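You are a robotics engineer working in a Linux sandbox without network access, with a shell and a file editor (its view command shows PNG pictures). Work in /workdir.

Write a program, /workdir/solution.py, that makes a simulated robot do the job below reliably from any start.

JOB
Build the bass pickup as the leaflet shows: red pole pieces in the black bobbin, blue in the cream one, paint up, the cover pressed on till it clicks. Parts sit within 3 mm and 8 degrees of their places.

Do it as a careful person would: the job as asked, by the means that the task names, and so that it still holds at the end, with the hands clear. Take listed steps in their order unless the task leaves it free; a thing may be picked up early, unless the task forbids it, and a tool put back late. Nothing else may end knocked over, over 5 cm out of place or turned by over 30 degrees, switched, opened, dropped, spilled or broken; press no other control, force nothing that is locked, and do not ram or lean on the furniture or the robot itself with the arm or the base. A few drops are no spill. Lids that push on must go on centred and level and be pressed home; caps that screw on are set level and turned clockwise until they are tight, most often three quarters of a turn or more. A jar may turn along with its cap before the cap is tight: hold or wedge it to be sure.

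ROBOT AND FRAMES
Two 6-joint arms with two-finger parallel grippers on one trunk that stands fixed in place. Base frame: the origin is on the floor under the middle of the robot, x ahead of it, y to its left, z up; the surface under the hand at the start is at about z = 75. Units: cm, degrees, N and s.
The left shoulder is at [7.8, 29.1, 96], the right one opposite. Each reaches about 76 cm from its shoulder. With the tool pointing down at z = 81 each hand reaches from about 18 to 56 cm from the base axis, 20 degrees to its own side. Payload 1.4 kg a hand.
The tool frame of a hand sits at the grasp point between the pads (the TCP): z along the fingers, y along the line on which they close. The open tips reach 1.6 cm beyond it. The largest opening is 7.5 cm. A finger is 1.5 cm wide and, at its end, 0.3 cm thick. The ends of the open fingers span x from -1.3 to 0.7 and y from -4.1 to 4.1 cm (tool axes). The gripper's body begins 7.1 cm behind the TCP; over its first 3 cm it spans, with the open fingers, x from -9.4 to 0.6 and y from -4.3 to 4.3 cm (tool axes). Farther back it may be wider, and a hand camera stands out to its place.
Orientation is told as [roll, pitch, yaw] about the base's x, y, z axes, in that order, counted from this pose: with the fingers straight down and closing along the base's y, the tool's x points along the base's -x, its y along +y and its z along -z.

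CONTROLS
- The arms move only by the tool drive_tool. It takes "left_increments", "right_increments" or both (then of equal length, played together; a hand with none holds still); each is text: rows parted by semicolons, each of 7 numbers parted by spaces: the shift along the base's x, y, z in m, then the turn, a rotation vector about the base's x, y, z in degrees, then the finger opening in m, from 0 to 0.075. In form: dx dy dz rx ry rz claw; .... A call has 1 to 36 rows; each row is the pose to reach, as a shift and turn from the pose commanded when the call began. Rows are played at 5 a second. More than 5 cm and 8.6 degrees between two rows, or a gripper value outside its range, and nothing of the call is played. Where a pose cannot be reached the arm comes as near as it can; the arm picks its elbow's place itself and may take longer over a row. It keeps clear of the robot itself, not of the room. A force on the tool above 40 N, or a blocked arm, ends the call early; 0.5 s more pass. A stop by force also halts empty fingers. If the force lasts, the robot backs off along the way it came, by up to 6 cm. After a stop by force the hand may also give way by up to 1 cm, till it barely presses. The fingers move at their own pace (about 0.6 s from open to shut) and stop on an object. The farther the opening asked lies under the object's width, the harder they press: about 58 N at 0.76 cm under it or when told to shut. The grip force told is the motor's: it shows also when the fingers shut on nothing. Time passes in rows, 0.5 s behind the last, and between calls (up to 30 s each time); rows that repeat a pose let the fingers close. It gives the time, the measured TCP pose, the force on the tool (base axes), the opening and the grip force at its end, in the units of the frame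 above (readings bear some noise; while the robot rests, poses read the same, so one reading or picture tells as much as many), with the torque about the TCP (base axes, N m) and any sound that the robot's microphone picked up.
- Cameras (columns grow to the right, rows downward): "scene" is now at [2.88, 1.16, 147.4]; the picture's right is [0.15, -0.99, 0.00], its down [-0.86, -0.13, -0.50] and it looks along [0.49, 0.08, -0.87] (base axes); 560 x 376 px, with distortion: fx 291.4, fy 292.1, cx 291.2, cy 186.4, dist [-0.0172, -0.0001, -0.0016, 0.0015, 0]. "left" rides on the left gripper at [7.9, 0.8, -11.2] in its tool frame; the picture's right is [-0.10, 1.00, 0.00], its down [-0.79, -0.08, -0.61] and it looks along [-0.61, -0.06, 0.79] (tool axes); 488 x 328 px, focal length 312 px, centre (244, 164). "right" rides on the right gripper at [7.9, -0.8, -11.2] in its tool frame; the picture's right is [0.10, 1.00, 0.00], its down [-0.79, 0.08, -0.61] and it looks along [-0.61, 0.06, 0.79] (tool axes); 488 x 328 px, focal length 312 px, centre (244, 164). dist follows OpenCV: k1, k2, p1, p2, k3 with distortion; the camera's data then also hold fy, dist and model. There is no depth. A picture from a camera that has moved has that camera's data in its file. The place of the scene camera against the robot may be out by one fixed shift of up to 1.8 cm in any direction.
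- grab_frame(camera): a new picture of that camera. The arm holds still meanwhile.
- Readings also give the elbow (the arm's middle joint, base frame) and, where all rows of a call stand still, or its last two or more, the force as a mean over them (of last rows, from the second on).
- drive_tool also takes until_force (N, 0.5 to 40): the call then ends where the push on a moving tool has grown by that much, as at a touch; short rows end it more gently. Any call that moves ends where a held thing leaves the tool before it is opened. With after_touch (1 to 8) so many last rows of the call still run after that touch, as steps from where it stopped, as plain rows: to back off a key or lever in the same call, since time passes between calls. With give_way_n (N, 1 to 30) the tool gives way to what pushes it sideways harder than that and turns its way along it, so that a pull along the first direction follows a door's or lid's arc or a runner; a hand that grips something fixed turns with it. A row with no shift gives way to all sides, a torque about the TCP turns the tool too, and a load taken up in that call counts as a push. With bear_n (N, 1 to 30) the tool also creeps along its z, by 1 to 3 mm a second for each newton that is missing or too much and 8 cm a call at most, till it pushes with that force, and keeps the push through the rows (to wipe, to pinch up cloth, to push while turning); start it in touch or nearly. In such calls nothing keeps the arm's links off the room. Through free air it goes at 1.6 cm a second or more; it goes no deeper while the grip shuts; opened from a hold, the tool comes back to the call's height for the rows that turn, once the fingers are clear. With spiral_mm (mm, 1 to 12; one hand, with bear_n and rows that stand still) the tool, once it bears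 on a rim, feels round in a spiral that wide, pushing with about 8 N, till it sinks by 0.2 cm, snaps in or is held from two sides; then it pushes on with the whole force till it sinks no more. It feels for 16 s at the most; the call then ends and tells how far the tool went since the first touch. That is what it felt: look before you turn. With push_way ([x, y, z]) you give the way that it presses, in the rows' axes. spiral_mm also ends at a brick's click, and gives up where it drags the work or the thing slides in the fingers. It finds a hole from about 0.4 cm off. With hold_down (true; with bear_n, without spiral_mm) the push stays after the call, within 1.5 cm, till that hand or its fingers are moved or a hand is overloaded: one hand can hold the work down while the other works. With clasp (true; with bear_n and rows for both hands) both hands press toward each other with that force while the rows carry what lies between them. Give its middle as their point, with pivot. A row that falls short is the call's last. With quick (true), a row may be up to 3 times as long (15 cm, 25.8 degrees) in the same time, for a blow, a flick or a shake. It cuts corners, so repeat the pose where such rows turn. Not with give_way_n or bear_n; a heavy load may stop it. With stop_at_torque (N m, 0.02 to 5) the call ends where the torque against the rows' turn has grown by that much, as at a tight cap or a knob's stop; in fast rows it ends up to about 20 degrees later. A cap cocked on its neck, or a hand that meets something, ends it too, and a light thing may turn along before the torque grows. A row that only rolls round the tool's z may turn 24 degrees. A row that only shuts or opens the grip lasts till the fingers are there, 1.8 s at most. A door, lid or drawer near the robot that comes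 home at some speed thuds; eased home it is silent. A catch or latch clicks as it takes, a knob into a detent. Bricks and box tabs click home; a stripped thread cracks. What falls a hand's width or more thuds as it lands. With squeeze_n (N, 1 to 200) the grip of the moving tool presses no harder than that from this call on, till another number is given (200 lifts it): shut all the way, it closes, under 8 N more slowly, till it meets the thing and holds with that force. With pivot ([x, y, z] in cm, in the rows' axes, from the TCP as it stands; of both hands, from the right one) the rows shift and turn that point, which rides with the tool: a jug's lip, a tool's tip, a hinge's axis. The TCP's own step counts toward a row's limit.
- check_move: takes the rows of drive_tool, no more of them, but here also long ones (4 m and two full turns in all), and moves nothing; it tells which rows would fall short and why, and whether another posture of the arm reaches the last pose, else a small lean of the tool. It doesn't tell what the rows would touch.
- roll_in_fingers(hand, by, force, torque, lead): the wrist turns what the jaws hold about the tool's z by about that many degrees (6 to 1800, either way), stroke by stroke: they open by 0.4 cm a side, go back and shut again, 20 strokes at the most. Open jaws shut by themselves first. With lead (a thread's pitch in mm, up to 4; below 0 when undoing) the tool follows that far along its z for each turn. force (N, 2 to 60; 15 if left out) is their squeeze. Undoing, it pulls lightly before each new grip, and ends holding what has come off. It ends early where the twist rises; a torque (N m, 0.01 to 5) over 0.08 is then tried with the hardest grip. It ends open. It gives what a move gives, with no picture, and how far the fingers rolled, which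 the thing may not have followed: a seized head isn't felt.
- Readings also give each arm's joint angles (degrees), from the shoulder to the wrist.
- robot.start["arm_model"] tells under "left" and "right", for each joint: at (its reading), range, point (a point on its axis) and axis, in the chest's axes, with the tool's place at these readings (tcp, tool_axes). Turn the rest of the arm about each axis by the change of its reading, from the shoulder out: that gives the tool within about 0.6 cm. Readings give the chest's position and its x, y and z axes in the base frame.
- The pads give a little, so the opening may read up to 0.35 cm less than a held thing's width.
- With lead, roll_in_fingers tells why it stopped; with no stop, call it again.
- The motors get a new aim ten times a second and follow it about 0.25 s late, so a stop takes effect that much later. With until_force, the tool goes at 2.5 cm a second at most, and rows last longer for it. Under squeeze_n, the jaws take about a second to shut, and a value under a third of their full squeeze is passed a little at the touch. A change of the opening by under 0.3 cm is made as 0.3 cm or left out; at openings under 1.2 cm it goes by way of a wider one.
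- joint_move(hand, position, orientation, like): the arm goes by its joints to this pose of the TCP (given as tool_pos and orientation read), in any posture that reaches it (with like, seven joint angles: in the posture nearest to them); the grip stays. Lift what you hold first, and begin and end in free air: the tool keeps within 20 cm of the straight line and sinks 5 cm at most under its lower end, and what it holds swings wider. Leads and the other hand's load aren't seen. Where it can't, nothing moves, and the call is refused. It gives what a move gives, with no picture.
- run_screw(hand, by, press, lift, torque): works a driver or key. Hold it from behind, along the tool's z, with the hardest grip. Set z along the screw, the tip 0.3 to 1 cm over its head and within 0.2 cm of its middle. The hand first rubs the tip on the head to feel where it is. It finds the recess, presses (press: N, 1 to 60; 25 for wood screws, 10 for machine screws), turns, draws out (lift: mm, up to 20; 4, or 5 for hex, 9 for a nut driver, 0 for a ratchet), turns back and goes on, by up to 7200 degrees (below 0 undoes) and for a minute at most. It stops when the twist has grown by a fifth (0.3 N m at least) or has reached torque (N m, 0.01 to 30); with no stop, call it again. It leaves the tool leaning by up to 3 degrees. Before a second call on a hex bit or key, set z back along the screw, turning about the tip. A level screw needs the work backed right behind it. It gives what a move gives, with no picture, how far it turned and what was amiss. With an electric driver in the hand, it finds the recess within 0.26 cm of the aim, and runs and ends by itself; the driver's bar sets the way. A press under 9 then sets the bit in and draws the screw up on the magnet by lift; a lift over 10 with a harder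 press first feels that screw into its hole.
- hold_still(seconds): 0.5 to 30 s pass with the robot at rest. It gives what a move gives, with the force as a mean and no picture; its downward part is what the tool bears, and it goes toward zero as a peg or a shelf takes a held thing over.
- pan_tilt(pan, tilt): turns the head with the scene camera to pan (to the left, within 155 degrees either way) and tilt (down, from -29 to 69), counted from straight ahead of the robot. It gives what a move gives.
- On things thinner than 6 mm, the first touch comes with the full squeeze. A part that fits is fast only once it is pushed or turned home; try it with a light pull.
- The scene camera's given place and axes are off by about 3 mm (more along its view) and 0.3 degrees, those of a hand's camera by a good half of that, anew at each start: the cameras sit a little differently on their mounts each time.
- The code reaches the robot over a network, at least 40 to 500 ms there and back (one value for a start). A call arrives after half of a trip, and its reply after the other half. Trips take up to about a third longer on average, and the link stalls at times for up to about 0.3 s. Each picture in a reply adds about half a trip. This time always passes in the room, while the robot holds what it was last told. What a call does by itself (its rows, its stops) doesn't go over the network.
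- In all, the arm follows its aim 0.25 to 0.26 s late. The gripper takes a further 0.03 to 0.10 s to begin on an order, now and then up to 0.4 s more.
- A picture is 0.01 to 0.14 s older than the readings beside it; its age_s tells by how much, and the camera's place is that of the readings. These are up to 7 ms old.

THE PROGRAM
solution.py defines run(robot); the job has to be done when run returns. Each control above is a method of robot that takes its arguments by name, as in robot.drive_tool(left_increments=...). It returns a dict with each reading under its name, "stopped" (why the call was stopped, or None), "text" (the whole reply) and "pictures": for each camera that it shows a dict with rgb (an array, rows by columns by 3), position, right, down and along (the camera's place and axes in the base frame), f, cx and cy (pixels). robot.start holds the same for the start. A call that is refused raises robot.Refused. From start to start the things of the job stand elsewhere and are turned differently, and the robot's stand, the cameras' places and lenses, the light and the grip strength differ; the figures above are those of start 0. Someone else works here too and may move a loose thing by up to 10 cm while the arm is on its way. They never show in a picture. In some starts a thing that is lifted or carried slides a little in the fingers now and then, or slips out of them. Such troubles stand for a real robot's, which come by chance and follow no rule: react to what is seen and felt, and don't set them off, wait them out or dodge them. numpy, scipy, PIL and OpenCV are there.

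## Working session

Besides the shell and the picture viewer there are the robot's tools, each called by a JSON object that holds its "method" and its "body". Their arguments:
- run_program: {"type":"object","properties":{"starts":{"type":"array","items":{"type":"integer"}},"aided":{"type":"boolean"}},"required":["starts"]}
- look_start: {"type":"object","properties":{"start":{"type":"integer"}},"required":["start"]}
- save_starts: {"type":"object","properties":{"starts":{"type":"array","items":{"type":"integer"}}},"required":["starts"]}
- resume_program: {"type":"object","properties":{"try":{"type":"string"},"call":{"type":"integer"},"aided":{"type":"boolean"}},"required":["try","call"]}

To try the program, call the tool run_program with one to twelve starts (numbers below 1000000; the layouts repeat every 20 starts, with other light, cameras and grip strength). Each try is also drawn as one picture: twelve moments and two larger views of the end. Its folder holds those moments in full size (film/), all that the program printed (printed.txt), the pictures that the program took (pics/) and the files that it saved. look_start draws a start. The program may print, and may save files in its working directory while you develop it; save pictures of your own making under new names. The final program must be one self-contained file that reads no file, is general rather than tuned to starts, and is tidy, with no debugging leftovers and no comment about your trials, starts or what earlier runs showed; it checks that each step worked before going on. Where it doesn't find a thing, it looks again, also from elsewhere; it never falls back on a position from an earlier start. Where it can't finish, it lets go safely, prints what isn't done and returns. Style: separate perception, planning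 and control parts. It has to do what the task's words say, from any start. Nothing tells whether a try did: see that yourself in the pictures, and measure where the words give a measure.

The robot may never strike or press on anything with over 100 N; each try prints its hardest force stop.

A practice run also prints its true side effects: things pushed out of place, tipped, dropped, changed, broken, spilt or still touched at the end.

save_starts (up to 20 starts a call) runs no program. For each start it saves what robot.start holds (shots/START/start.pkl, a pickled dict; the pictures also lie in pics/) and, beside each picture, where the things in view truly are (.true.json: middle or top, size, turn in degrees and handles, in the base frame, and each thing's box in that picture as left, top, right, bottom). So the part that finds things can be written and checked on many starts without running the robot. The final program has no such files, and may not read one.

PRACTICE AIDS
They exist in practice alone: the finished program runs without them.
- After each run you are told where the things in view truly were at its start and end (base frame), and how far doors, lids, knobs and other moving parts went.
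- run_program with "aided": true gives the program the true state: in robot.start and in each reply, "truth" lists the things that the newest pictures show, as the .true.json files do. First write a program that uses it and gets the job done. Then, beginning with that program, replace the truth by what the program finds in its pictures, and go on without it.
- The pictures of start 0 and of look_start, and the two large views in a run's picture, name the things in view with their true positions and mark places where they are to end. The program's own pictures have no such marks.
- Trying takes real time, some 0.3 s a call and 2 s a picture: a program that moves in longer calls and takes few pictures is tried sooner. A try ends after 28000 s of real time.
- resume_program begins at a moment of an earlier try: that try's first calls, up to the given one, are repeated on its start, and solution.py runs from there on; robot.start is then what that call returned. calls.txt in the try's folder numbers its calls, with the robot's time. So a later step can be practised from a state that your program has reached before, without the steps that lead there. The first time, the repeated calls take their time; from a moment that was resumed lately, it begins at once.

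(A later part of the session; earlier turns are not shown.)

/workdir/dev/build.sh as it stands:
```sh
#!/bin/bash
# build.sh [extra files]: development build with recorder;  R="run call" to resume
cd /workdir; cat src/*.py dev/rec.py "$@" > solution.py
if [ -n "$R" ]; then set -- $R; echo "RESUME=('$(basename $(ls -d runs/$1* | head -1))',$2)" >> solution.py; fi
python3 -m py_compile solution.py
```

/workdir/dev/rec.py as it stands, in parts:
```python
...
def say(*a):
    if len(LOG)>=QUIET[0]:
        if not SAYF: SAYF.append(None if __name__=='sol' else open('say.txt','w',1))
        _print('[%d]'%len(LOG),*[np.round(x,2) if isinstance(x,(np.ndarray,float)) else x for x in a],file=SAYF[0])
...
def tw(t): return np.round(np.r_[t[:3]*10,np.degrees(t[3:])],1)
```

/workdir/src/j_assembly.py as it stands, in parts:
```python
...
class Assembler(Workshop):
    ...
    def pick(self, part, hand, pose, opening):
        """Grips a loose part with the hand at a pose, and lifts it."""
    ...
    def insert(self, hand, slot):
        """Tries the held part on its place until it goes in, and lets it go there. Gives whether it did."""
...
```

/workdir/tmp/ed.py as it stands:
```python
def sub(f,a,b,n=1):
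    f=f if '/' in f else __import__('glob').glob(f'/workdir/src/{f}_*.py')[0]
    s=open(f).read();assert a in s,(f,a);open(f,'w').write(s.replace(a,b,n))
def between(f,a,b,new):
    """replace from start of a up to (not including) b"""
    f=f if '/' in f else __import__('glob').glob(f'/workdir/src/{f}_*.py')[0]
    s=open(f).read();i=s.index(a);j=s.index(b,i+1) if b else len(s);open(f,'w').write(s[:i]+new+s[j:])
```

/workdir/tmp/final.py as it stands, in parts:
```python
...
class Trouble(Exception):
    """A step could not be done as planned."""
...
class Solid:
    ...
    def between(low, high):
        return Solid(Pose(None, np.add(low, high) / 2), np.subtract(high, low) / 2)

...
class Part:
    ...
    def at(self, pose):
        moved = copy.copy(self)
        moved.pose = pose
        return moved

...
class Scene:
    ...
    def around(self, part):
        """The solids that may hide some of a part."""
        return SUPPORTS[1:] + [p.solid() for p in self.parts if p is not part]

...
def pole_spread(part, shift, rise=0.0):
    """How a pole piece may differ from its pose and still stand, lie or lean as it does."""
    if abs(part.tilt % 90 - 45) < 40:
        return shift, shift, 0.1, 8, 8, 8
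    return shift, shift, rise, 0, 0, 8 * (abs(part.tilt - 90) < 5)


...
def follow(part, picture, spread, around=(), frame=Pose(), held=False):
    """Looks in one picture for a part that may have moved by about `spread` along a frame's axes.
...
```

```bash
cd /workdir; python3 - <<'E'
import sys; sys.path.insert(0,'tmp')
from ed import *
between('j','        lean = 1.0 if part.tilt > 3 else 0.2\n        for shift in','    def pick(self','''        lean, around = 1.0 if part.tilt > 3 else 0.2, self.scene.around(part)
        spread = pole_spread(part, 0.25, 0.1) if part.kind == "pole" else (0.25, 0.25, 0.1, lean, lean, 2)
        fit = follow(part.at(found), picture, spread, around)
        say('track', tw(fit.x), fit.matched, fit.shown, round(getattr(fit, 'paint', 0), 2))
        missing = not fit.seen and (fit.gone or first and fit.shown >= 60)
        if missing and first and part.kind == "pole":
            fit = follow(part.at(found), picture, pole_spread(part, 0.5, 0.1), around)
            say('track wide', tw(fit.x), fit.matched, fit.shown, round(getattr(fit, 'paint', 0), 2))
        if fit.seen:
            part.pose = fit.pose
        elif missing:
            raise Trouble(f"the {part} isn't where it was")

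''')
E
sed -n 29,46p src/j_assembly.py; dev/build.sh; python3 dev/final.py tmp/final.py; cp -r src bak/src_c10a; grep -n "gone" src/*.py
```

```text
    def track(self, part, found, picture, first):
        """Brings a loose part's pose up to date from one picture, near the pose it was found in. At the
        first look it has to show unless it is hidden; between the fingers it only mustn't be plainly gone."""
        lean, around = 1.0 if part.tilt > 3 else 0.2, self.scene.around(part)
        spread = pole_spread(part, 0.25, 0.1) if part.kind == "pole" else (0.25, 0.25, 0.1, lean, lean, 2)
        fit = follow(part.at(found), picture, spread, around)
        say('track', tw(fit.x), fit.matched, fit.shown, round(getattr(fit, 'paint', 0), 2))
        missing = not fit.seen and (fit.gone or first and fit.shown >= 60)
        if missing and first and part.kind == "pole":
            fit = follow(part.at(found), picture, pole_spread(part, 0.5, 0.1), around)
            say('track wide', tw(fit.x), fit.matched, fit.shown, round(getattr(fit, 'paint', 0), 2))
        if fit.seen:
            part.pose = fit.pose
        elif missing:
            raise Trouble(f"the {part} isn't where it was")

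    def pick(self, part, hand, pose, opening):
        """Grips a loose part with the hand at a pose, and lifts it."""
unused ['run']
attrs never read set()
leftovers ['extra'] 2475 lines
src/f_finding.py:306:    it is plainly gone."""
src/f_finding.py:319:        fit.seen, fit.gone = fit.share > 0.5 and fit.matched > 40, fit.share < 0.3 and fit.shown > 100
src/f_finding.py:326:            fit.gone = not outlined and paint < -0.4
src/g_planning.py:13:    entered: float   # below the rim, where it seems to have gone in
src/j_assembly.py:31:        first look it has to show unless it is hidden; between the fingers it only mustn't be plainly gone."""
src/j_assembly.py:36:        missing = not fit.seen and (fit.gone or first and fit.shown >= 60)
```

```bash
cd /workdir; grep -n "extra" tmp/final.py; free -m; df -h /workdir | tail -1; du -sh runs
```

```text
1481:def cheapest(options, *extra_costs):
1482:    """The option (cost, ...) whose cost plus extra costs is least, with that sum as its cost; or None."""
1485:        for extra_cost in extra_costs:
1487:                cost += extra_cost(*option)
               total        used        free      shared  buff/cache   available
Mem:            3984         370        3592          13         269        3614
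Swap:              0           0           0
/dev/vda        252G   12G   71G  14% /
7.9G	runs
```

{"method": "run_program", "body": {"starts": [201,215,216,214,200,203,204,207,209,219,205,210]}}

```text
start 201: the program ran to its end; ended at 950 s after 466 calls; force stops 0; side effects: none; picture: runs/037_start201/film.png
truly, at the start (base frame, cm): wound bobbin middle [44.4, 26.4, 76.3], turned -98.0 degrees; pole piece middle [51.2, 26.3, 76.1], turned -39.0 degrees; pole piece middle [53.8, 21.5, 77.0], turned 98.0 degrees; pole piece middle [40.3, 17.2, 77.0], turned 171.0 degrees; pole piece middle [59.1, 2.5, 77.0], turned 28.0 degrees; wound bobbin middle [50.0, 14.5, 76.6], turned -90.0 degrees; pole piece middle [38.8, -9.5, 77.0], turned -16.0 degrees; pole piece middle [37.6, -3.8, 75.5], turned 87.0 degrees; pole piece middle [43.5, -31.9, 76.1], turned 131.0 degrees; pole piece middle [60.8, -11.5, 75.5], turned 88.0 degrees; pickup cover middle [53.2, -18.5, 77.0], turned -90.0 degrees; pickup baseplate middle [49.2, -2.0, 76.9], turned -90.0 degrees; pickup work board middle [49.2, -2.0, 75.9], turned -90.0 degrees; pickup leaflet middle [70.0, -11.0, 88.1], turned -90.0 degrees
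truly, at the end (base frame, cm): wound bobbin middle [50.4, -2.0, 76.8], turned 90.0 degrees; pole piece middle [50.4, -4.8, 77.3], turned -72.0 degrees; pole piece middle [50.3, -2.9, 77.3], turned 71.0 degrees; pole piece middle [50.3, -1.0, 77.3], turned 157.0 degrees; pole piece middle [50.3, 0.9, 77.3], turned -7.0 degrees; wound bobbin middle [48.0, -2.0, 76.8], turned -90.0 degrees; pole piece middle [48.0, -1.0, 77.3], turned 16.0 degrees; pole piece middle [48.0, 0.9, 77.3], turned 170.0 degrees; pole piece middle [48.0, -2.9, 77.3], turned 63.0 degrees; pickup cover middle [49.2, -2.0, 77.3], turned -90.0 degrees
truly, parts that move: adding machine plus key slides from 0 (shut) to 3 (open) mm: -0 at the start, -0 to -0 on the way, -0 at the end; adding machine minus key slides from 0 (shut) to 3 (open) mm: -0 at the start, -0 to -0 on the way, -0 at the end; hole punch chad tray slides from 0 (shut) to 120 (open) mm: 0 at the start, 0 to 0 on the way, 0 at the end
[84] the cream bobbin isn't where it was.
The pickup is built.

start 215: the program ran to its end; ended at 1409 s after 630 calls; force stops 1, the hardest at 40 N; side effects: none; picture: runs/037_start215/film.png
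truly, at the start (base frame, cm): wound bobbin middle [61.5, 22.0, 76.7], turned -160.0 degrees; pole piece middle [54.8, 20.3, 77.0], turned -27.0 degrees; pole piece middle [48.1, 27.1, 76.1], turned 110.0 degrees; pole piece middle [56.9, 13.6, 77.0], turned -124.0 degrees; pole piece middle [56.1, 9.7, 77.0], turned 117.0 degrees; wound bobbin middle [47.5, 21.9, 76.6], turned 155.0 degrees; pole piece middle [60.8, -4.2, 75.5], turned -90.0 degrees; pole piece middle [42.6, -29.2, 75.5], turned 179.0 degrees; pole piece middle [37.4, -13.7, 76.1], turned 132.0 degrees; pole piece middle [37.5, -19.9, 75.5], turned 90.0 degrees; pickup cover middle [51.1, -29.9, 76.8], turned 34.0 degrees; pickup baseplate middle [49.2, -2.0, 76.9], turned -90.0 degrees; pickup work board middle [49.2, -2.0, 75.9], turned -90.0 degrees; pickup leaflet middle [70.0, -11.0, 88.1], turned -90.0 degrees
truly, at the end (base frame, cm): wound bobbin middle [50.3, -2.0, 76.8], turned 90.0 degrees; pole piece middle [50.3, -2.9, 77.3], turned -52.0 degrees; pole piece middle [50.3, -4.8, 77.3], turned 77.0 degrees; pole piece middle [50.4, -1.0, 77.3], turned -155.0 degrees; pole piece middle [50.3, 0.9, 77.3], turned 78.0 degrees; wound bobbin middle [48.0, -2.0, 76.8], turned 90.0 degrees; pole piece middle [48.0, -3.0, 77.3], turned -82.0 degrees; pole piece middle [48.0, -1.1, 77.3], turned -50.0 degrees; pole piece middle [48.0, 0.8, 77.3], turned 141.0 degrees; pole piece middle [48.0, -4.9, 77.3], turned 73.0 degrees; pickup cover middle [49.2, -2.0, 77.3], turned 90.0 degrees
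truly, parts that move: adding machine total key slides from 0 (shut) to 3 (open) mm: -0 at the start, -0 to -0 on the way, -0 at the end; adding machine zero key slides from 0 (shut) to 3 (open) mm: -0 at the start, -0 to -0 on the way, -0 at the end
[287] the right hand was stopped: stopped in row 1 (right hand): the force on the tool passed its limit at 40 N (the readings are from after the stop); the commanded pose is now the measured one.
[394] a part has left its place.
The pickup is built.

start 216: the program ran to its end; ended at 634 s after 337 calls; force stops 0; side effects: none; picture: runs/037_start216/film.png
truly, at the start (base frame, cm): wound bobbin middle [55.4, 19.5, 76.6], turned -90.0 degrees; pole piece middle [43.9, 28.8, 77.0], turned 44.0 degrees; pole piece middle [47.1, 34.0, 76.1], turned 56.0 degrees; pole piece middle [40.5, 21.0, 77.0], turned 172.0 degrees; pole piece middle [42.6, 9.9, 77.0], turned 28.0 degrees; wound bobbin middle [52.7, 28.6, 76.6], turned 156.0 degrees; pole piece middle [44.9, -21.5, 77.0], turned -92.0 degrees; pole piece middle [57.6, -20.6, 77.0], turned -54.0 degrees; pole piece middle [37.4, -7.0, 76.1], turned 63.0 degrees; pole piece middle [60.4, -14.2, 76.1], turned -179.0 degrees; pickup cover middle [53.2, -13.5, 77.0], turned -90.0 degrees
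truly, at the end (base frame, cm): wound bobbin middle [50.4, 3.0, 76.8], turned -90.0 degrees; pole piece middle [50.4, 0.1, 77.3], turned 12.0 degrees; pole piece middle [50.4, 2.0, 77.3], turned -10.0 degrees; pole piece middle [50.3, 4.0, 77.3], turned 158.0 degrees; pole piece middle [50.3, 5.9, 77.3], turned 58.0 degrees; wound bobbin middle [48.0, 3.0, 76.8], turned 90.0 degrees; pole piece middle [48.1, 3.9, 77.3], turned -51.0 degrees; pole piece middle [48.0, 5.8, 77.3], turned -23.0 degrees; pole piece middle [48.0, 2.0, 77.3], turned 78.0 degrees; pole piece middle [48.0, 0.1, 77.3], turned -130.0 degrees; pickup cover middle [49.2, 3.0, 77.3], turned -90.0 degrees
truly, parts that move: adding machine zero key slides from 0 (shut) to 3 (open) mm: -0 at the start, -0 to -0 on the way, -0 at the end
The pickup is built.

start 214: the program ran to its end; ended at 1300 s after 592 calls; force stops 0; side effects: none; picture: runs/037_start214/film.png
truly, at the start (base frame, cm): wound bobbin middle [42.8, 15.2, 76.6], turned -13.0 degrees; pole piece middle [25.8, 12.6, 77.0], turned -144.0 degrees; pole piece middle [41.0, 22.7, 77.0], turned -158.0 degrees; pole piece middle [25.1, -0.7, 77.0], turned 117.0 degrees; wound bobbin middle [35.0, 14.5, 76.6], turned -90.0 degrees; pole piece middle [31.9, -29.2, 75.5], turned 176.0 degrees; pole piece middle [23.9, -17.9, 77.0], turned -85.0 degrees; pole piece middle [22.5, -26.3, 75.5], turned -90.0 degrees; pole piece middle [31.3, -32.5, 76.1], turned 55.0 degrees; pickup cover middle [38.2, -18.5, 77.0], turned -90.0 degrees; pickup baseplate middle [34.2, -2.0, 76.9], turned -90.0 degrees; pickup work board middle [34.2, -2.0, 75.9], turned -90.0 degrees; paper roll middle [52.5, 15.5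, 77.8], turned 180.0 degrees; pickup leaflet middle [55.7, -11.4, 88.1], turned -90.0 degrees; staple strip middle [53.0, 24.0, 75.5], turned -90.0 degrees; pencil middle [59.0, 32.5, 75.3], turned -90.0 degrees
truly, at the end (base frame, cm): wound bobbin middle [35.5, -2.1, 76.8], turned -90.0 degrees; pole piece middle [35.5, -1.1, 77.3], turned -179.0 degrees; pole piece middle [35.5, -4.9, 77.3], turned 11.0 degrees; pole piece middle [35.5, -3.0, 77.3], turned 149.0 degrees; pole piece middle [35.5, 0.8, 77.3], turned 100.0 degrees; wound bobbin middle [33.0, -2.0, 76.8], turned 90.0 degrees; pole piece middle [33.1, -3.0, 77.3], turned 111.0 degrees; pole piece middle [33.0, -1.1, 77.3], turned -41.0 degrees; pole piece middle [33.0, -4.9, 77.3], turned -131.0 degrees; pole piece middle [33.1, 0.8, 77.3], turned 139.0 degrees; pickup cover middle [34.3, -2.0, 77.3], turned -90.0 degrees; label cassette middle [57.0, 47.0, 77.4], turned -90.0 degrees; staple strip middle [53.0, 24.0, 75.5], turned -90.0 degrees; pencil middle [59.0, 39.7, 75.3], turned -90.0 degrees; pencil middle [59.0, 37.3, 75.3], turned -90.0 degrees; pencil middle [59.0, 34.9, 75.3], turned -90.0 degrees
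truly, parts that move: adding machine total key slides from 0 (shut) to 3 (open) mm: -0 at the start, -0 to -0 on the way, -0 at the end; adding machine zero key slides from 0 (shut) to 3 (open) mm: -0 at the start, -0 to -0 on the way, -0 at the end; adding machine one key slides from 0 (shut) to 3 (open) mm: -0 at the start, -0 to -0 on the way, -0 at the end
[392] the right hand doesn't get to the blue pole.
[412] the right hand doesn't get to the blue pole.
[476] the right hand doesn't get to the blue pole.
The pickup is built.

start 200: the program ran to its end; ended at 654 s after 327 calls; force stops 0; side effects: none; picture: runs/037_start200/film.png
truly, at the start (base frame, cm): wound bobbin middle [29.4, 22.7, 76.6], turned -90.0 degrees; pole piece middle [41.4, 26.6, 76.1], turned -142.0 degrees; pole piece middle [24.2, 14.9, 77.0], turned -175.0 degrees; wound bobbin middle [23.1, 37.5, 76.2], turned 108.0 degrees; pole piece middle [31.6, -19.3, 76.1], turned -46.0 degrees; pole piece middle [23.4, 9.0, 77.0], turned 75.0 degrees; pickup cover middle [33.2, -8.5, 77.0], turned -90.0 degrees; pickup baseplate middle [29.2, 8.0, 76.9], turned -90.0 degrees; paper roll middle [47.5, 25.5, 77.8], turned 180.0 degrees; pickup work board middle [29.2, 8.0, 75.9], turned -90.0 degrees; pickup leaflet middle [49.6, -0.4, 88.1], turned -92.0 degrees; staple strip middle [48.0, 34.0, 75.5], turned -90.0 degrees; pencil middle [54.0, 42.5, 75.3], turned -90.0 degrees; pencil middle [54.0, 44.9, 75.3], turned -90.0 degrees; pencil middle [54.0, 47.3, 75.3], turned -90.0 degrees; pencil middle [54.0, 49.7, 75.3], turned -90.0 degrees
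truly, at the end (base frame, cm): wound bobbin middle [30.4, 8.1, 76.8], turned -90.0 degrees; pole piece middle [30.3, 10.9, 77.3], turned 35.0 degrees; pole piece middle [30.3, 5.2, 77.3], turned 24.0 degrees; pole piece middle [30.4, 7.1, 77.3], turned 76.0 degrees; pole piece middle [30.4, 9.0, 77.3], turned 153.0 degrees; wound bobbin middle [28.0, 8.1, 76.8], turned 90.0 degrees; pole piece middle [28.1, 10.9, 77.3], turned -20.0 degrees; pole piece middle [28.0, 7.1, 77.3], turned 49.0 degrees; pole piece middle [28.0, 5.2, 77.3], turned 21.0 degrees; pole piece middle [28.1, 9.0, 77.3], turned -41.0 degrees; pickup cover middle [29.2, 8.0, 77.3], turned -90.0 degrees; staple strip middle [48.0, 34.0, 75.5], turned -90.0 degrees; paper roll middle [47.5, 25.5, 77.8], turned 180.0 degrees; letter middle [51.8, -40.0, 75.2], turned -178.0 degrees; letter middle [51.8, -40.0, 75.1], turned 180.0 degrees; label cassette middle [52.0, 57.0, 77.4], turned -90.0 degrees
truly, parts that move: adding machine plus key slides from 0 (shut) to 3 (open) mm: -0 at the start, -0 to -0 on the way, -0 at the end; adding machine total key slides from 0 (shut) to 3 (open) mm: -0 at the start, -0 to -0 on the way, -0 at the end
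The pickup is built.

start 203: the program ran to its end; ended at 856 s after 380 calls; force stops 0; side effects: none; picture: runs/037_start203/film.png
truly, at the start (base frame, cm): wound bobbin middle [48.7, 33.7, 76.6], turned -19.0 degrees; pole piece middle [35.7, 30.0, 77.0], turned 113.0 degrees; pole piece middle [49.8, 28.0, 77.0], turned -144.0 degrees; pole piece middle [36.9, 34.9, 76.1], turned -121.0 degrees; pole piece middle [55.8, 19.9, 75.5], turned 94.0 degrees; wound bobbin middle [45.0, 24.5, 76.6], turned -90.0 degrees; pole piece middle [34.3, 8.6, 77.0], turned 162.0 degrees; pole piece middle [38.3, -22.7, 76.1], turned -14.0 degrees; pole piece middle [32.4, -21.2, 76.1], turned -100.0 degrees; pole piece middle [48.3, -20.1, 76.1], turned -175.0 degrees; pickup cover middle [48.2, -8.5, 77.0], turned -90.0 degrees; pickup baseplate middle [44.2, 8.0, 76.9], turned -90.0 degrees; pickup work board middle [44.2, 8.0, 75.9], turned -90.0 degrees; paper roll middle [62.5, 25.5, 77.8], turned 180.0 degrees; staple strip middle [63.0, 34.0, 75.5], turned -90.0 degrees; pickup leaflet middle [64.5, -2.0, 88.1], turned -89.0 degrees
truly, at the end (base frame, cm): wound bobbin middle [45.4, 8.0, 76.8], turned -90.0 degrees; pole piece middle [45.4, 5.1, 77.3], turned 81.0 degrees; pole piece middle [45.4, 7.1, 77.3], turned 113.0 degrees; pole piece middle [45.4, 9.0, 77.3], turned 142.0 degrees; pole piece middle [45.4, 10.9, 77.3], turned -8.0 degrees; wound bobbin middle [43.0, 8.0, 76.8], turned 90.0 degrees; pole piece middle [43.0, 10.8, 77.3], turned 126.0 degrees; pole piece middle [42.9, 8.9, 77.3], turned 20.0 degrees; pole piece middle [43.0, 5.2, 77.3], turned -46.0 degrees; pole piece middle [42.9, 7.0, 77.3], turned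 -127.0 degrees; pickup cover middle [44.2, 8.0, 77.3], turned -90.0 degrees
truly, parts that move: adding machine seven key slides from 0 (shut) to 3 (open) mm: -0 at the start, -0 to -0 on the way, -0 at the end
The pickup is built.

start 204: the program ran to its end; ended at 937 s after 453 calls; force stops 0; side effects: none; picture: runs/037_start204/film.png
truly, at the start (base frame, cm): wound bobbin middle [46.3, 14.5, 76.6], turned 171.0 degrees; pole piece middle [42.5, 21.5, 76.1], turned 79.0 degrees; pole piece middle [31.3, 7.9, 77.0], turned 125.0 degrees; pole piece middle [29.2, 17.1, 77.0], turned 166.0 degrees; pole piece middle [47.6, -3.4, 77.0], turned -46.0 degrees; wound bobbin middle [34.1, 22.0, 76.2], turned -93.0 degrees; pole piece middle [27.7, -12.0, 76.1], turned 135.0 degrees; pole piece middle [34.6, -32.8, 77.0], turned 120.0 degrees; pole piece middle [45.7, -6.6, 77.0], turned 176.0 degrees; pole piece middle [37.3, -31.0, 77.0], turned 95.0 degrees; pickup cover middle [43.2, -23.5, 77.0], turned -90.0 degrees; pickup baseplate middle [39.2, -7.0, 76.9], turned -90.0 degrees; pickup work board middle [39.2, -7.0, 75.9], turned -90.0 degrees; paper roll middle [57.5, 10.5, 77.8], turned 180.0 degrees; pickup leaflet middle [59.8, -18.7, 88.1], turned -89.0 degrees; staple strip middle [58.0, 19.0, 75.5], turned -90.0 degrees
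truly, at the end (base frame, cm): wound bobbin middle [40.4, -6.9, 76.8], turned 90.0 degrees; pole piece middle [40.4, -6.0, 77.3], turned 105.0 degrees; pole piece middle [40.4, -7.9, 77.3], turned 163.0 degrees; pole piece middle [40.4, -4.1, 77.3], turned -21.0 degrees; wound bobbin middle [38.1, -7.0, 76.8], turned -90.0 degrees; pole piece middle [38.1, -9.8, 77.3], turned 173.0 degrees; pole piece middle [38.1, -6.0, 77.3], turned -153.0 degrees; pole piece middle [38.1, -7.9, 77.3], turned -134.0 degrees; pole piece middle [38.1, -4.1, 77.3], turned 166.0 degrees; pickup cover middle [39.3, -7.0, 77.3], turned -90.0 degrees
truly, parts that move: adding machine total key slides from 0 (shut) to 3 (open) mm: -0 at the start, -0 to -0 on the way, -0 at the end; adding machine zero key slides from 0 (shut) to 3 (open) mm: -0 at the start, -0 to -0 on the way, -0 at the end
[232] the fingers don't close on the red pole alone.
The pickup is built.

start 207: the program ran to its end; ended at 580 s after 312 calls; force stops 0; side effects: none; picture: runs/037_start207/film.png
truly, at the start (base frame, cm): wound bobbin middle [33.6, 38.0, 75.6], turned 178.0 degrees; pole piece middle [52.1, 20.7, 76.1], turned -102.0 degrees; pole piece middle [38.3, 29.7, 76.1], turned -113.0 degrees; pole piece middle [52.7, 24.0, 76.1], turned -131.0 degrees; pole piece middle [29.6, 15.9, 77.0], turned 5.0 degrees; wound bobbin middle [43.6, 25.2, 76.6], turned -68.0 degrees; pole piece middle [34.8, -22.4, 77.0], turned 125.0 degrees; pole piece middle [28.0, -9.7, 76.1], turned 99.0 degrees; pole piece middle [27.9, -19.7, 76.1], turned 64.0 degrees; pole piece middle [28.1, -2.8, 76.1], turned -6.0 degrees; pickup cover middle [43.2, -13.5, 77.0], turned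 -90.0 degrees; pickup baseplate middle [39.2, 3.0, 76.9], turned -90.0 degrees; pickup work board middle [39.2, 3.0, 75.9], turned -90.0 degrees; paper roll middle [57.5, 20.5, 77.8], turned 180.0 degrees; pickup leaflet middle [60.7, -6.4, 88.1], turned -93.0 degrees; staple strip middle [58.0, 29.0, 75.5], turned -90.0 degrees
truly, at the end (base frame, cm): wound bobbin middle [40.4, 3.1, 76.8], turned 90.0 degrees; pole piece middle [40.3, 5.9, 77.3], turned -157.0 degrees; pole piece middle [40.3, 0.2, 77.3], turned -79.0 degrees; pole piece middle [40.4, 4.0, 77.3], turned 139.0 degrees; pole piece middle [40.3, 2.1, 77.3], turned -48.0 degrees; wound bobbin middle [38.0, 3.1, 76.8], turned -90.0 degrees; pole piece middle [38.0, 5.9, 77.3], turned 158.0 degrees; pole piece middle [38.0, 2.1, 77.3], turned 132.0 degrees; pole piece middle [38.0, 4.0, 77.3], turned 146.0 degrees; pole piece middle [38.0, 0.2, 77.3], turned 16.0 degrees; pickup cover middle [39.2, 3.0, 77.3], turned -90.0 degrees; staple strip middle [58.0, 29.0, 75.5], turned -90.0 degrees
[46] the black bobbin isn't where it was.
The pickup is built.

start 209: the program ran to its end; ended at 862 s after 366 calls; force stops 0; side effects: none; picture: runs/037_start209/film.png
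truly, at the start (base frame, cm): wound bobbin middle [35.8, 13.3, 76.6], turned -129.0 degrees; pole piece middle [25.3, 22.2, 77.0], turned -101.0 degrees; pole piece middle [45.9, 19.6, 76.1], turned 129.0 degrees; pole piece middle [24.5, 6.0, 77.0], turned -141.0 degrees; wound bobbin middle [33.0, 25.1, 76.4], turned 106.0 degrees; pole piece middle [22.1, -2.2, 76.1], turned -177.0 degrees; pole piece middle [39.5, -27.8, 77.0], turned -24.0 degrees; pole piece middle [22.3, -13.5, 75.5], turned -91.0 degrees; pole piece middle [30.3, -31.8, 76.1], turned -1.0 degrees; pickup cover middle [38.2, -18.5, 77.0], turned -90.0 degrees; pickup baseplate middle [34.2, -2.0, 76.9], turned -90.0 degrees; pickup work board middle [34.2, -2.0, 75.9], turned -90.0 degrees; pickup leaflet middle [54.9, -12.7, 88.1], turned -88.0 degrees; paper roll middle [52.5, 15.5, 77.8], turned 180.0 degrees; staple strip middle [53.0, 24.0, 75.5], turned -90.0 degrees; pencil middle [59.0, 32.5, 75.3], turned -90.0 degrees
truly, at the end (base frame, cm): wound bobbin middle [35.4, -2.0, 76.8], turned -90.0 degrees; pole piece middle [35.4, -2.9, 77.3], turned -157.0 degrees; pole piece middle [35.4, -1.1, 77.3], turned 36.0 degrees; pole piece middle [35.4, -4.8, 77.3], turned 67.0 degrees; pole piece middle [35.3, 0.9, 77.3], turned -163.0 degrees; wound bobbin middle [33.0, -2.0, 76.8], turned 90.0 degrees; pole piece middle [33.0, -3.0, 77.3], turned -87.0 degrees; pole piece middle [33.0, -4.9, 77.3], turned 150.0 degrees; pickup cover middle [34.2, -2.0, 77.3], turned -90.0 degrees; label cassette middle [57.0, 47.0, 77.4], turned -90.0 degrees; staple strip middle [53.0, 24.0, 75.5], turned -90.0 degrees; pencil middle [59.0, 39.7, 75.3], turned -90.0 degrees; pencil middle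 [59.0, 37.3, 75.3], turned -90.0 degrees; pencil middle [59.0, 34.9, 75.3], turned -90.0 degrees; letter middle [56.8, -50.0, 75.2], turned -178.0 degrees; letter middle [56.8, -50.0, 75.1], turned 180.0 degrees
truly, parts that move: adding machine zero key slides from 0 (shut) to 3 (open) mm: -0 at the start, -0 to -0 on the way, -0 at the end; adding machine one key slides from 0 (shut) to 3 (open) mm: -0 at the start, -0 to -0 on the way, -0 at the end
The pickup is built.

start 219: the program ran to its end; ended at 756 s after 377 calls; force stops 0; side effects: none; picture: runs/037_start219/film.png
truly, at the start (base frame, cm): wound bobbin middle [49.5, 26.3, 76.6], turned 75.0 degrees; pole piece middle [37.4, 27.3, 77.0], turned -142.0 degrees; pole piece middle [48.0, 33.1, 77.0], turned -23.0 degrees; pole piece middle [31.8, 37.8, 76.1], turned -131.0 degrees; pole piece middle [35.7, 21.8, 77.0], turned 65.0 degrees; wound bobbin middle [38.9, 36.6, 76.2], turned -117.0 degrees; pole piece middle [29.4, 8.4, 77.0], turned -153.0 degrees; pole piece middle [32.0, -19.0, 76.1], turned 57.0 degrees; pole piece middle [27.6, 4.5, 75.5], turned 92.0 degrees; pole piece middle [47.0, 7.5, 77.0], turned 117.0 degrees; pickup cover middle [43.2, -8.5, 77.0], turned -90.0 degrees; pickup baseplate middle [39.2, 8.0, 76.9], turned -90.0 degrees; pickup work board middle [39.2, 8.0, 75.9], turned -90.0 degrees; paper roll middle [57.5, 25.5, 77.8], turned 180.0 degrees; staple strip middle [58.0, 34.0, 75.5], turned -90.0 degrees; pickup leaflet middle [60.6, -1.2, 88.1], turned -88.0 degrees
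truly, at the end (base frame, cm): wound bobbin middle [40.3, 8.0, 76.8], turned -90.0 degrees; pole piece middle [40.3, 7.1, 77.3], turned 159.0 degrees; pole piece middle [40.3, 5.2, 77.3], turned -95.0 degrees; pole piece middle [40.3, 10.9, 77.3], turned 138.0 degrees; pole piece middle [40.4, 9.0, 77.3], turned 19.0 degrees; wound bobbin middle [38.0, 8.0, 76.8], turned 90.0 degrees; pole piece middle [37.9, 10.9, 77.3], turned -171.0 degrees; pole piece middle [38.0, 7.1, 77.3], turned 69.0 degrees; pole piece middle [38.0, 5.2, 77.3], turned 66.0 degrees; pole piece middle [38.0, 9.0, 77.3], turned 170.0 degrees; pickup cover middle [39.2, 8.0, 77.3], turned -90.0 degrees; staple strip middle [58.0, 34.0, 75.5], turned -90.0 degrees; tax form middle [33.5, -77.0, 75.6], its own corners [[17.1, -71.0, 73.5], [23.6, -91.6, 75.1], [50.1, -83.0, 75.8], [43.4, -62.4, 75.8]], 100% lying open; paper roll middle [57.5, 25.5, 77.8], turned 180.0 degrees; wad of receipts middle [43.0, -72.0, 75.4], turned -76.0 degrees; pickup baseplate middle [39.2, 8.0, 76.9], turned -90.0 degrees
truly, parts that move: adding machine nine key slides from 0 (shut) to 3 (open) mm: -0 at the start, -0 to -0 on the way, -0 at the end; adding machine plus key slides from 0 (shut) to 3 (open) mm: -0 at the start, -0 to -0 on the way, -0 at the end; adding machine seven key slides from 0 (shut) to 3 (open) mm: -0 at the start, -0 to -0 on the way, -0 at the end; adding machine eight key slides from 0 (shut) to 3 (open) mm: -0 at the start, -0 to -0 on the way, -0 at the end
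The pickup is built.

start 205: the program ran to its end; ended at 775 s after 413 calls; force stops 0; side effects: none; picture: runs/037_start205/film.png
truly, at the start (base frame, cm): wound bobbin middle [50.4, 19.5, 76.6], turned -90.0 degrees; pole piece middle [41.9, 28.2, 77.0], turned 6.0 degrees; pole piece middle [41.4, 23.4, 77.0], turned -54.0 degrees; pole piece middle [57.2, 26.1, 76.1], turned 81.0 degrees; pole piece middle [34.7, 11.4, 77.0], turned -18.0 degrees; wound bobbin middle [34.1, 22.2, 76.6], turned -89.0 degrees; pole piece middle [32.8, -13.4, 76.1], turned -107.0 degrees; pole piece middle [50.9, 2.3, 77.0], turned 94.0 degrees; pole piece middle [37.4, -24.0, 76.1], turned 58.0 degrees; pole piece middle [49.9, -20.6, 77.0], turned -30.0 degrees; pickup cover middle [48.2, -13.5, 77.0], turned -90.0 degrees; pickup baseplate middle [44.2, 3.0, 76.9], turned -90.0 degrees; pickup work board middle [44.2, 3.0, 75.9], turned -90.0 degrees; pickup leaflet middle [65.0, -7.3, 88.1], turned -91.0 degrees
truly, at the end (base frame, cm): wound bobbin middle [45.4, 2.9, 76.8], turned -90.0 degrees; pole piece middle [45.4, 5.7, 77.3], turned -155.0 degrees; pole piece middle [45.4, 2.0, 77.3], turned -108.0 degrees; pole piece middle [45.4, 0.1, 77.3], turned 46.0 degrees; pole piece middle [45.4, 3.9, 77.3], turned -49.0 degrees; wound bobbin middle [43.1, 3.0, 76.8], turned -90.0 degrees; pole piece middle [43.1, 2.0, 77.3], turned -67.0 degrees; pole piece middle [43.1, 0.2, 77.3], turned 56.0 degrees; pole piece middle [43.0, 3.9, 77.3], turned 73.0 degrees; pole piece middle [43.0, 5.8, 77.3], turned 3.0 degrees; pickup cover middle [44.3, 2.9, 77.3], turned -90.0 degrees
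truly, parts that move: adding machine nine key slides from 0 (shut) to 3 (open) mm: -0 at the start, -0 to -0 on the way, -0 at the end; adding machine seven key slides from 0 (shut) to 3 (open) mm: -0 at the start, -0 to -0 on the way, -0 at the end; adding machine eight key slides from 0 (shut) to 3 (open) mm: -0 at the start, -0 to -0 on the way, -0 at the end; adding machine total key slides from 0 (shut) to 3 (open) mm: -0 at the start, -0 to -0 on the way, -0 at the end
The pickup is built.

start 210: the program ran to its end; ended at 725 s after 327 calls; force stops 0; side effects: none; picture: runs/037_start210/film.png
truly, at the start (base frame, cm): wound bobbin middle [50.4, 19.5, 76.6], turned -90.0 degrees; pole piece middle [36.3, 17.5, 77.0], turned 175.0 degrees; pole piece middle [49.3, 28.8, 77.0], turned -75.0 degrees; pole piece middle [47.4, 18.2, 77.0], turned -148.0 degrees; pole piece middle [51.5, 6.5, 77.0], turned 56.0 degrees; wound bobbin middle [43.5, 26.9, 76.6], turned -115.0 degrees; pole piece middle [32.5, -20.6, 76.1], turned 45.0 degrees; pole piece middle [50.6, 2.9, 77.0], turned 107.0 degrees; pole piece middle [39.5, -28.4, 76.1], turned -104.0 degrees; pole piece middle [48.2, -22.9, 77.0], turned 30.0 degrees; pickup cover middle [48.2, -13.5, 77.0], turned -90.0 degrees; pickup baseplate middle [44.2, 3.0, 76.9], turned -90.0 degrees; pickup work board middle [44.2, 3.0, 75.9], turned -90.0 degrees; pickup leaflet middle [65.0, -14.5, 88.1], turned -89.0 degrees
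truly, at the end (base frame, cm): wound bobbin middle [45.4, 3.0, 76.8], turned -90.0 degrees; pole piece middle [45.4, 3.9, 77.3], turned 103.0 degrees; pole piece middle [45.4, 0.1, 77.3], turned -110.0 degrees; pole piece middle [45.4, 2.0, 77.3], turned -78.0 degrees; pole piece middle [45.4, 5.8, 77.3], turned 21.0 degrees; wound bobbin middle [43.0, 3.0, 76.8], turned 90.0 degrees; pole piece middle [43.0, 2.0, 77.3], turned 100.0 degrees; pole piece middle [42.9, 0.2, 77.3], turned 86.0 degrees; pole piece middle [43.0, 5.8, 77.3], turned -61.0 degrees; pole piece middle [43.0, 3.9, 77.3], turned 63.0 degrees; pickup cover middle [44.2, 3.0, 77.3], turned -90.0 degrees
truly, parts that move: adding machine nine key slides from 0 (shut) to 3 (open) mm: -0 at the start, -0 to -0 on the way, -0 at the end; adding machine seven key slides from 0 (shut) to 3 (open) mm: -0 at the start, -0 to -0 on the way, -0 at the end; adding machine eight key slides from 0 (shut) to 3 (open) mm: -0 at the start, -0 to -0 on the way, -0 at the end; hole punch chad tray slides from 0 (shut) to 120 (open) mm: 0 at the start, 0 to 0 on the way, 0 at the end
The pickup is built.
```

```bash
cd /workdir; cat tmp/end.py; cat tmp/log.sh; cat tmp/pics.py; python3 tmp/end.py 037
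```

```text
# last picture(s) of each try of a run
import sys,glob; sys.path.insert(0,'/workdir/dev')
from core import *
ims=[]
for d in sorted(x[:-8] for x in glob.glob(f"/workdir/runs/{sys.argv[1]}*/log.pkl")):
    st,LOG,N=rload(d.split('/')[-1]+'/../'+d.split('/')[-1]) if 0 else pickle.load(open(d+'/log.pkl','rb'))
    r=[r for n,k,r in LOG if n=='grab_frame'][-2];im=cv2.imdecode(list(r['pictures'].values())[0]['rgb'],1)[::-1,::-1,::-1][170:,110:378].copy()
    im=(255*(im/255.)**.7).astype(np.uint8);cv2.putText(im,d.split('_')[-1],(3,14),0,0.5,(0,255,255),1);ims.append(im)
tile(ims,4)
#!/bin/bash
# log.sh run [extra grep -v pattern]
grep -v "\]    ray\|\] track\|\] found\|\] trial\|\] in place\|\] press \|\] pick error\|\] lowered\|\] grasp  ${2:+\|$2}" /workdir/runs/$1*/say.txt -h | cut -c1-170
import sys; sys.path.insert(0,'/workdir/dev')
from core import *
# pics.py run cols zoom w h gamma idx...   (call numbers; a-b ranges), crop around the tips
run=sys.argv[1];cols=int(sys.argv[2]);z=float(sys.argv[3]);w,h=int(sys.argv[4]),int(sys.argv[5]);gam=float(sys.argv[6])
st,LOG,N=rload(run);ims=[]
for a in sys.argv[7:]:
    r=[int(x) for x in a.split('-')]
    for i in range(r[0],min(r[-1],len(LOG))+1):
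        if LOG[i-1][0]!='grab_frame': continue
        im=cv2.imdecode(list(LOG[i-1][2]['pictures'].values())[0]['rgb'],1)[::-1,::-1,::-1].copy()
        if w<488: im=cv2.getRectSubPix(im,(w,h),(243.5,min(215,327.5-h/2)))
        im=cv2.resize((255*(im/255.)**gam).astype(np.uint8),None,fx=z,fy=z,interpolation=cv2.INTER_CUBIC if z>1 else cv2.INTER_AREA)
        cv2.putText(im,str(i),(3,14),0,0.5,(0,255,255),1);ims.append(im)
tile(ims,cols);print(len(ims))
```

```bash
cd /workdir; awk -F'[][]' '$2>=262 && $2<=420' runs/037_start215/say.txt | cut -c1-220 | head -150
```

```text
[263] in place blue pole [-0.1  0.   0.3  0.1  0.1  0. ] 25 33 0.67
[269] inspected blue pole [11.61 -2.43 -0.53] [-0.05 -0.36 -0.  ] 90 [ 0.99 -0.12 -0.  ] 0.76
[275] inspected blue pole [-11.73 -17.88  -0.53] [-0.04  0.03  0.  ] 90 [-1.   -0.02 -0.  ] 0.86
[275] PLAN blue pole [-11.73 -17.88  -0.53] right 81.28 yaw 1 pitch -43 roll 0 2.3
[278] track [-0.7  0.3 -0.1  0.  -0.   0.8] 70 80 0.32
[280] track [ 0.7 -1.4  1.9  0.  -0.  -1. ] 61 80 0.1
[280] pick error [-1.36  0.51 -1.76] lag 0.22 thrust -1.1
[282] track [-2.8 -0.4 -1.9 -0.   0.   2.8] 56 79 0.4
[282] pick error [ 3.08 -1.71  3.78] lag 0.21 thrust 1.2
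[284] track [ 0.7 -0.8  0.2  0.  -0.  -0.7] 54 79 0.13
[284] pick error [-4.1  -0.72 -0.38] lag 1.06 thrust 23.7
[286] track [-0.  -0.8  2.   0.  -0.  -1.5] 63 79 0.11
[286] pick error [-0.3   1.94 -2.14] lag 0.58 thrust 24.9
[287] TROUBLE Trying again: the right hand was stopped: stopped in row 1 (right hand): the force on the tool passed its limit at 40 N (the readings are from after the stop); the commanded pose is now the measured one. ['
[294] inspected blue pole [-11.62 -17.91  -0.53] [ 0.19  0.04 -0.19] 90 [-1.   -0.03 -0.  ] 0.86
[294] PLAN blue pole [11.61 -2.43 -0.53] right 87.86 yaw -7 pitch -34 roll 0 2.3
[297] track [ 0.4  2.8  0.3 -0.  -0.   9.2] 51 65 0.06
[299] track [-1.1 -0.1  0.5  0.  -0.  -3.7] 53 65 -0.06
[299] pick error [2.1  0.64 2.79] lag 3.04 thrust 0.5
[301] track [-1.2  0.4  0.6  0.  -0.  -3.6] 58 63 -0.04
[301] pick error [ 0.5 -0.1  0. ] lag 2.83 thrust 0.7
[303] grasp  [-1.   0.  -0.2  0.   0.   0. ] 13 21 -0.02 3 8 [-0.8  0.  -0.9  0.  -0.8  0.1]
[306] set down [-7.4   0.97  0.47] 90 pitch -123.96
[311] down -0.02 90 0.19
[319] in place cream bobbin [-0.5 -0.5  0.7 -0.2 -0.1 -0.5] 153 172 0
[319] in place cream bobbin [-0.  -0.1  0.3  0.4 -0.7 -0.1] 151 167 0
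[319] in place cream bobbin [-0.  -0.3  0.6  0.8 -0.1 -0.2] 149 161 0
[319] in place black bobbin [-0.1  0.1 -0.   0.3  1.2 -0.1] 102 132 0
[319] in place black bobbin [-0.1  0.4  0.1  0.4  1.7  0.1] 110 136 0
[319] in place black bobbin [-0.4  0.1  0.8  0.2  0.2  0.1] 72 96 0
[319] in place red pole [ 0.   0.1 -0.3  0.4 -0.   0. ] 25 33 0.78
[319] in place red pole [-0.4  0.6  1.1  1.2  0.3  0. ] 32 33 0.67
[319] in place red pole [-0.2  0.1  2.8  0.1  0.3 -0. ] 31 33 0.59
[319] in place red pole [-0.   0.3  0.9  0.6  0.1  0. ] 29 33 0.75
[319] in place red pole [-0.5  0.5  1.5  1.   0.4  0. ] 33 33 0.68
[319] in place red pole [-0.3  0.1  2.6  0.1  0.4 -0. ] 26 33 0.68
[319] in place red pole [-0.  -0.1  1.3 -0.3  0.   0. ] 32 33 0.71
[319] in place red pole [-0.1  0.2  1.1  0.1  0.   0. ] 29 33 0.64
[319] in place red pole [ 0.1 -0.   2.1 -0.   0.1 -0. ] 30 33 0.56
[319] in place red pole [-0.1 -0.3 -0.1 -0.5  0.1  0. ] 29 33 0.75
[319] in place red pole [-0.2  0.5  0.6  0.9  0.1 -0. ] 28 33 0.74
[319] in place red pole [-0.4  0.1  2.4  0.3  0.4 -0. ] 30 33 0.68
[319] in place blue pole [ 0.  -0.1  0.2 -0.6 -0.  -0. ] 33 33 0.7
[319] in place blue pole [0.  0.  0.4 0.  0.  0. ] 31 33 0.48
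[319] in place blue pole [ 0.3 -0.   1.1 -0.  -0.1  0. ] 32 33 0.64
[319] in place blue pole [-0.1 -0.5 -0.7 -0.7  0.1  0. ] 29 33 0.72
[319] in place blue pole [ 0.  -0.  -0.4  0.1  0.1  0. ] 33 33 0.75
[319] in place blue pole [-0.1  0.   0.2 -0.   0.1  0. ] 30 33 0.72
[325] inspected blue pole [-6.92 -0.06  0.47] [ 0.08 -0.11  0.01] 90 [-0.39  0.92  0.  ] 0.86
[325] PLAN blue pole [-6.92 -0.06  0.47] left 82.79 yaw -67 pitch -43 roll 0 2.3
[329] track [-0.4  0.7 -0.  -0.  -0.   1.3] 56 80 0.61
[331] track [-1.1  3.3 -1.6  0.   0.  -2.4] 57 81 0.4
[331] pick error [-0.07 -2.33  1.88] lag 2.25 thrust 3.3
[333] track [ 0.7 -1.9  1.6 -0.  -0.   1.8] 49 79 0.37
[333] pick error [-2.54  5.36 -1.28] lag 3.37 thrust 7.4
[335] track [ 0.1  0.1  0.1 -0.  -0.  -0.5] 61 80 0.39
[335] pick error [ 0.97 -2.09 -0.13] lag 2.51 thrust 7.0
[337] grasp  [ 0.2 -0.   0.  -0.  -0.  -0. ] 13 23 0.43 18 24 [ 0.9  0.1  0.3 -0.  -4.1 -0. ]
[340] set down [-6.91  0.06  2.14] 6 pitch 47.11
[343] LOOK 259 307 [-1.2  0.8 -4.6 -0.1  0.3  0. ]
[345] down -0.05 6 0.38
[354] in place cream bobbin [-0.6 -0.5  0.7 -0.1  0.  -0.4] 152 173 0
[354] in place cream bobbin [-0.  -0.1  0.3  0.4 -0.7  0. ] 151 166 0
[354] in place cream bobbin [ 0.  -0.3  0.7  0.8 -0.1 -0.2] 153 164 0
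[354] in place black bobbin [-0.1 -0.  -0.1  0.3  1.1 -0.2] 110 134 0
[354] in place black bobbin [-0.1  0.4  0.1  0.3  1.6  0. ] 111 134 0
[354] in place black bobbin [-0.3  0.1  0.7  0.2  0.2  0.1] 78 96 0
[354] in place red pole [-0. -0. -0. -0.  0.  0.] 29 32 0.72
[354] in place red pole [-0.3  0.6  1.2  1.1  0.3 -0. ] 32 33 0.66
[354] in place red pole [-0.2  0.   2.6  0.1  0.3 -0. ] 30 33 0.58
[354] in place red pole [-0.   0.3  0.7  0.5  0.  -0. ] 30 33 0.74
[354] in place red pole [-0.5  0.5  1.5  1.   0.4  0. ] 33 33 0.68
[354] in place red pole [-0.1  0.   2.5  0.   0.2 -0. ] 30 33 0.68
[354] in place red pole [-0.  -0.1  1.1 -0.4  0.   0. ] 32 33 0.71
[354] in place red pole [-0.2  0.3  1.2  0.4  0.2 -0. ] 31 33 0.64
[354] in place red pole [ 0.1 -0.   2.  -0.  -0.  -0. ] 30 33 0.55
[354] in place red pole [-0.1 -0.4 -0.1 -0.6  0.1  0. ] 30 33 0.76
[354] in place red pole [-0.2  0.6  0.5  1.   0.2 -0. ] 30 33 0.74
[354] in place red pole [-0.3  0.1  2.3  0.2  0.4 -0. ] 31 33 0.66
[354] in place blue pole [ 0.  -0.   0.  -0.2  0.  -0. ] 31 33 0.75
[354] in place blue pole [ 0.   0.   0.5  0.  -0.  -0. ] 29 33 0.53
[354] in place blue pole [ 0.3 -0.   1.1  0.  -0.1 -0. ] 30 33 0.68
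[354] in place blue pole [-0.1 -0.6 -0.5 -1.2  0.1  0. ] 28 33 0.72
[354] in place blue pole [-0.  -0.  -0.3 -0.   0.   0. ] 33 33 0.74
[354] in place blue pole [-0.1  0.   0.1 -0.   0.1  0. ] 30 33 0.72
[360] inspected blue pole [-7.19 -0.06  1.05] [-0.11 -0.1   0.01] 0 [0. 0. 1.] 0.86
[360] PLAN blue pole [-7.19 -0.06  1.05] right 12.82 yaw 37 pitch -20 roll 0 2.3
[363] track [-0.2  0.3  0.   0.   0.  -0. ] 75 78 0.84
[365] track [ 0.  -0.1  0.3  0.   0.   0. ] 73 79 0.87
[365] pick error [1.1  0.46 0.42] lag 1.83 thrust 0.2
[367] grasp  [-1.6 -0.  -0.3  0.  -0.  -0. ] 22 28 0.85 34 37 [-0.7 -0.2 -1.9  0.1 -1.  -0.2]
[372] trial [-0.4 -1.6 11.3 -0.7  0.  -0.2] lag 1.91
[374] trial [ 0.3  0.   3.6 -0.3 -0.1 -0.2] lag 2.54
[376] grasp SLID [ -1.2   0.2   2.7  -0.1 -12.4   0.1] 22 25 0.8 26 36 [ -1.2   0.2   2.7  -0.1 -12.4   0.1]
[376] PECK [2.18 5.64 0.59] sunk 10.9 lag -1.51 [11.1 -5.7  0.1] aim [0. 0.]
[376]    ray [-3.18 -6.68]
[379] grasp  [ 0.9 -0.   0.1  0.   0.  -0. ] 17 25 0.62 26 33 [ 1.3 -0.1 -1.8  0.1  6.6 -0. ]
[379] trial [-0.2 -2.5 10.7 -0.7 -0.3 -0.3] lag 2.88
[381] trial [-0.1 -0.1  2.8 -0.2  0.1  0. ] lag 2.29
[383] PECK [-0.49  0.28  9.16] sunk 2.82 lag 3.54 [ 0.2 -0.2  0.1] aim [-0.08 -0.01]
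[385] lowered 0.1 [-0.5  0.3  9.1  0.3 -0.3  0.1] 9.84 ['stops so far: 1, the hardest at 40 N']
[388] in place blue pole [-0.2  0.  14.4  0.1  0.1  0. ] 24 33 0.46
[394] in place cream bobbin [-0.4  0.1  0.6 -0.6 -0.1 -0.1] 140 160 0
[394] in place cream bobbin [-0.2 -0.1  0.7  0.5 -0.9  0.5] 135 146 0
[394] in place cream bobbin [ 0.3 -0.3  0.4  1.  -0.1  0.4] 132 141 0
[394] in place black bobbin [-0.1  0.  -0.4  0.2  1.4 -0.1] 100 131 0
[394] in place black bobbin [ 0.   0.3 -0.4  0.5  1.9  0.2] 112 136 0
[394] in place black bobbin [-0.2  0.  -0.2  0.4 -0.   0.1] 78 91 0
[394] in place red pole [-0.  -0.1 -0.6 -0.3  0.1  0. ] 25 33 0.75
[394] in place red pole [-0.2  0.4  0.6  0.8  0.2 -0. ] 31 33 0.67
[394] in place red pole [-0.1  0.   1.6  0.1  0.2 -0. ] 31 33 0.58
[394] in place red pole [-0.   0.2  0.3  0.4  0.1 -0. ] 32 33 0.74
[394] in place red pole [-0.4  0.4  1.   0.7  0.3  0. ] 32 33 0.71
[394] in place red pole [-0.1  0.   1.7  0.   0.2 -0. ] 31 33 0.7
[394] in place red pole [-0.  -0.1  0.4 -0.1  0.  -0. ] 28 33 0.69
[394] in place red pole [-0.2  0.2  0.7  0.3  0.1 -0. ] 32 32 0.64
[394] in place red pole [ 0.2 -0.   1.2 -0.1 -0.1  0. ] 28 33 0.54
[394] in place red pole [-0.2 -0.4 -0.6 -0.7  0.2  0. ] 30 32 0.73
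[394] in place red pole [-0.1  0.3 -0.1  0.5  0.1 -0. ] 31 33 0.74
[394] in place red pole [-0.3  0.1  1.   0.2  0.3 -0. ] 32 33 0.67
[394] in place blue pole [ 0.  -0.1 -0.7 -0.2  0.  -0. ] 30 33 0.72
[394] in place blue pole [-0.1  0.1 -0.1  0.2  0.1  0. ] 27 32 0.52
[394] in place blue pole [ 0.2  0.   0.4  0.  -0.1 -0. ] 30 33 0.7
[394] in place blue pole [-0.   0.  -0.9 -0.2  0.   0. ] 23 33 0.5
[394] in place blue pole [-0.2  0.3  0.2  0.2  0.1  0. ] 29 33 0.66
[394] in place blue pole [ 0.   0.   0.4 -0.1  0.   0. ] 31 33 0.68
[394] in place blue pole [-0.1 -0.1 -5.8 -0.2  0.1  0. ] 9 32 0.06
[394] in place blue pole [ 0.  -0.1 -5.8 -0.1  0.   0. ] 16 33 -0.64
[394] in place blue pole [ 0.2  0.   7.6  0.  -0.3 -0. ] 15 33 -0.26
[394] TROUBLE Trying again: a part has left its place. ['fetch', 'fit', 'audit']
```

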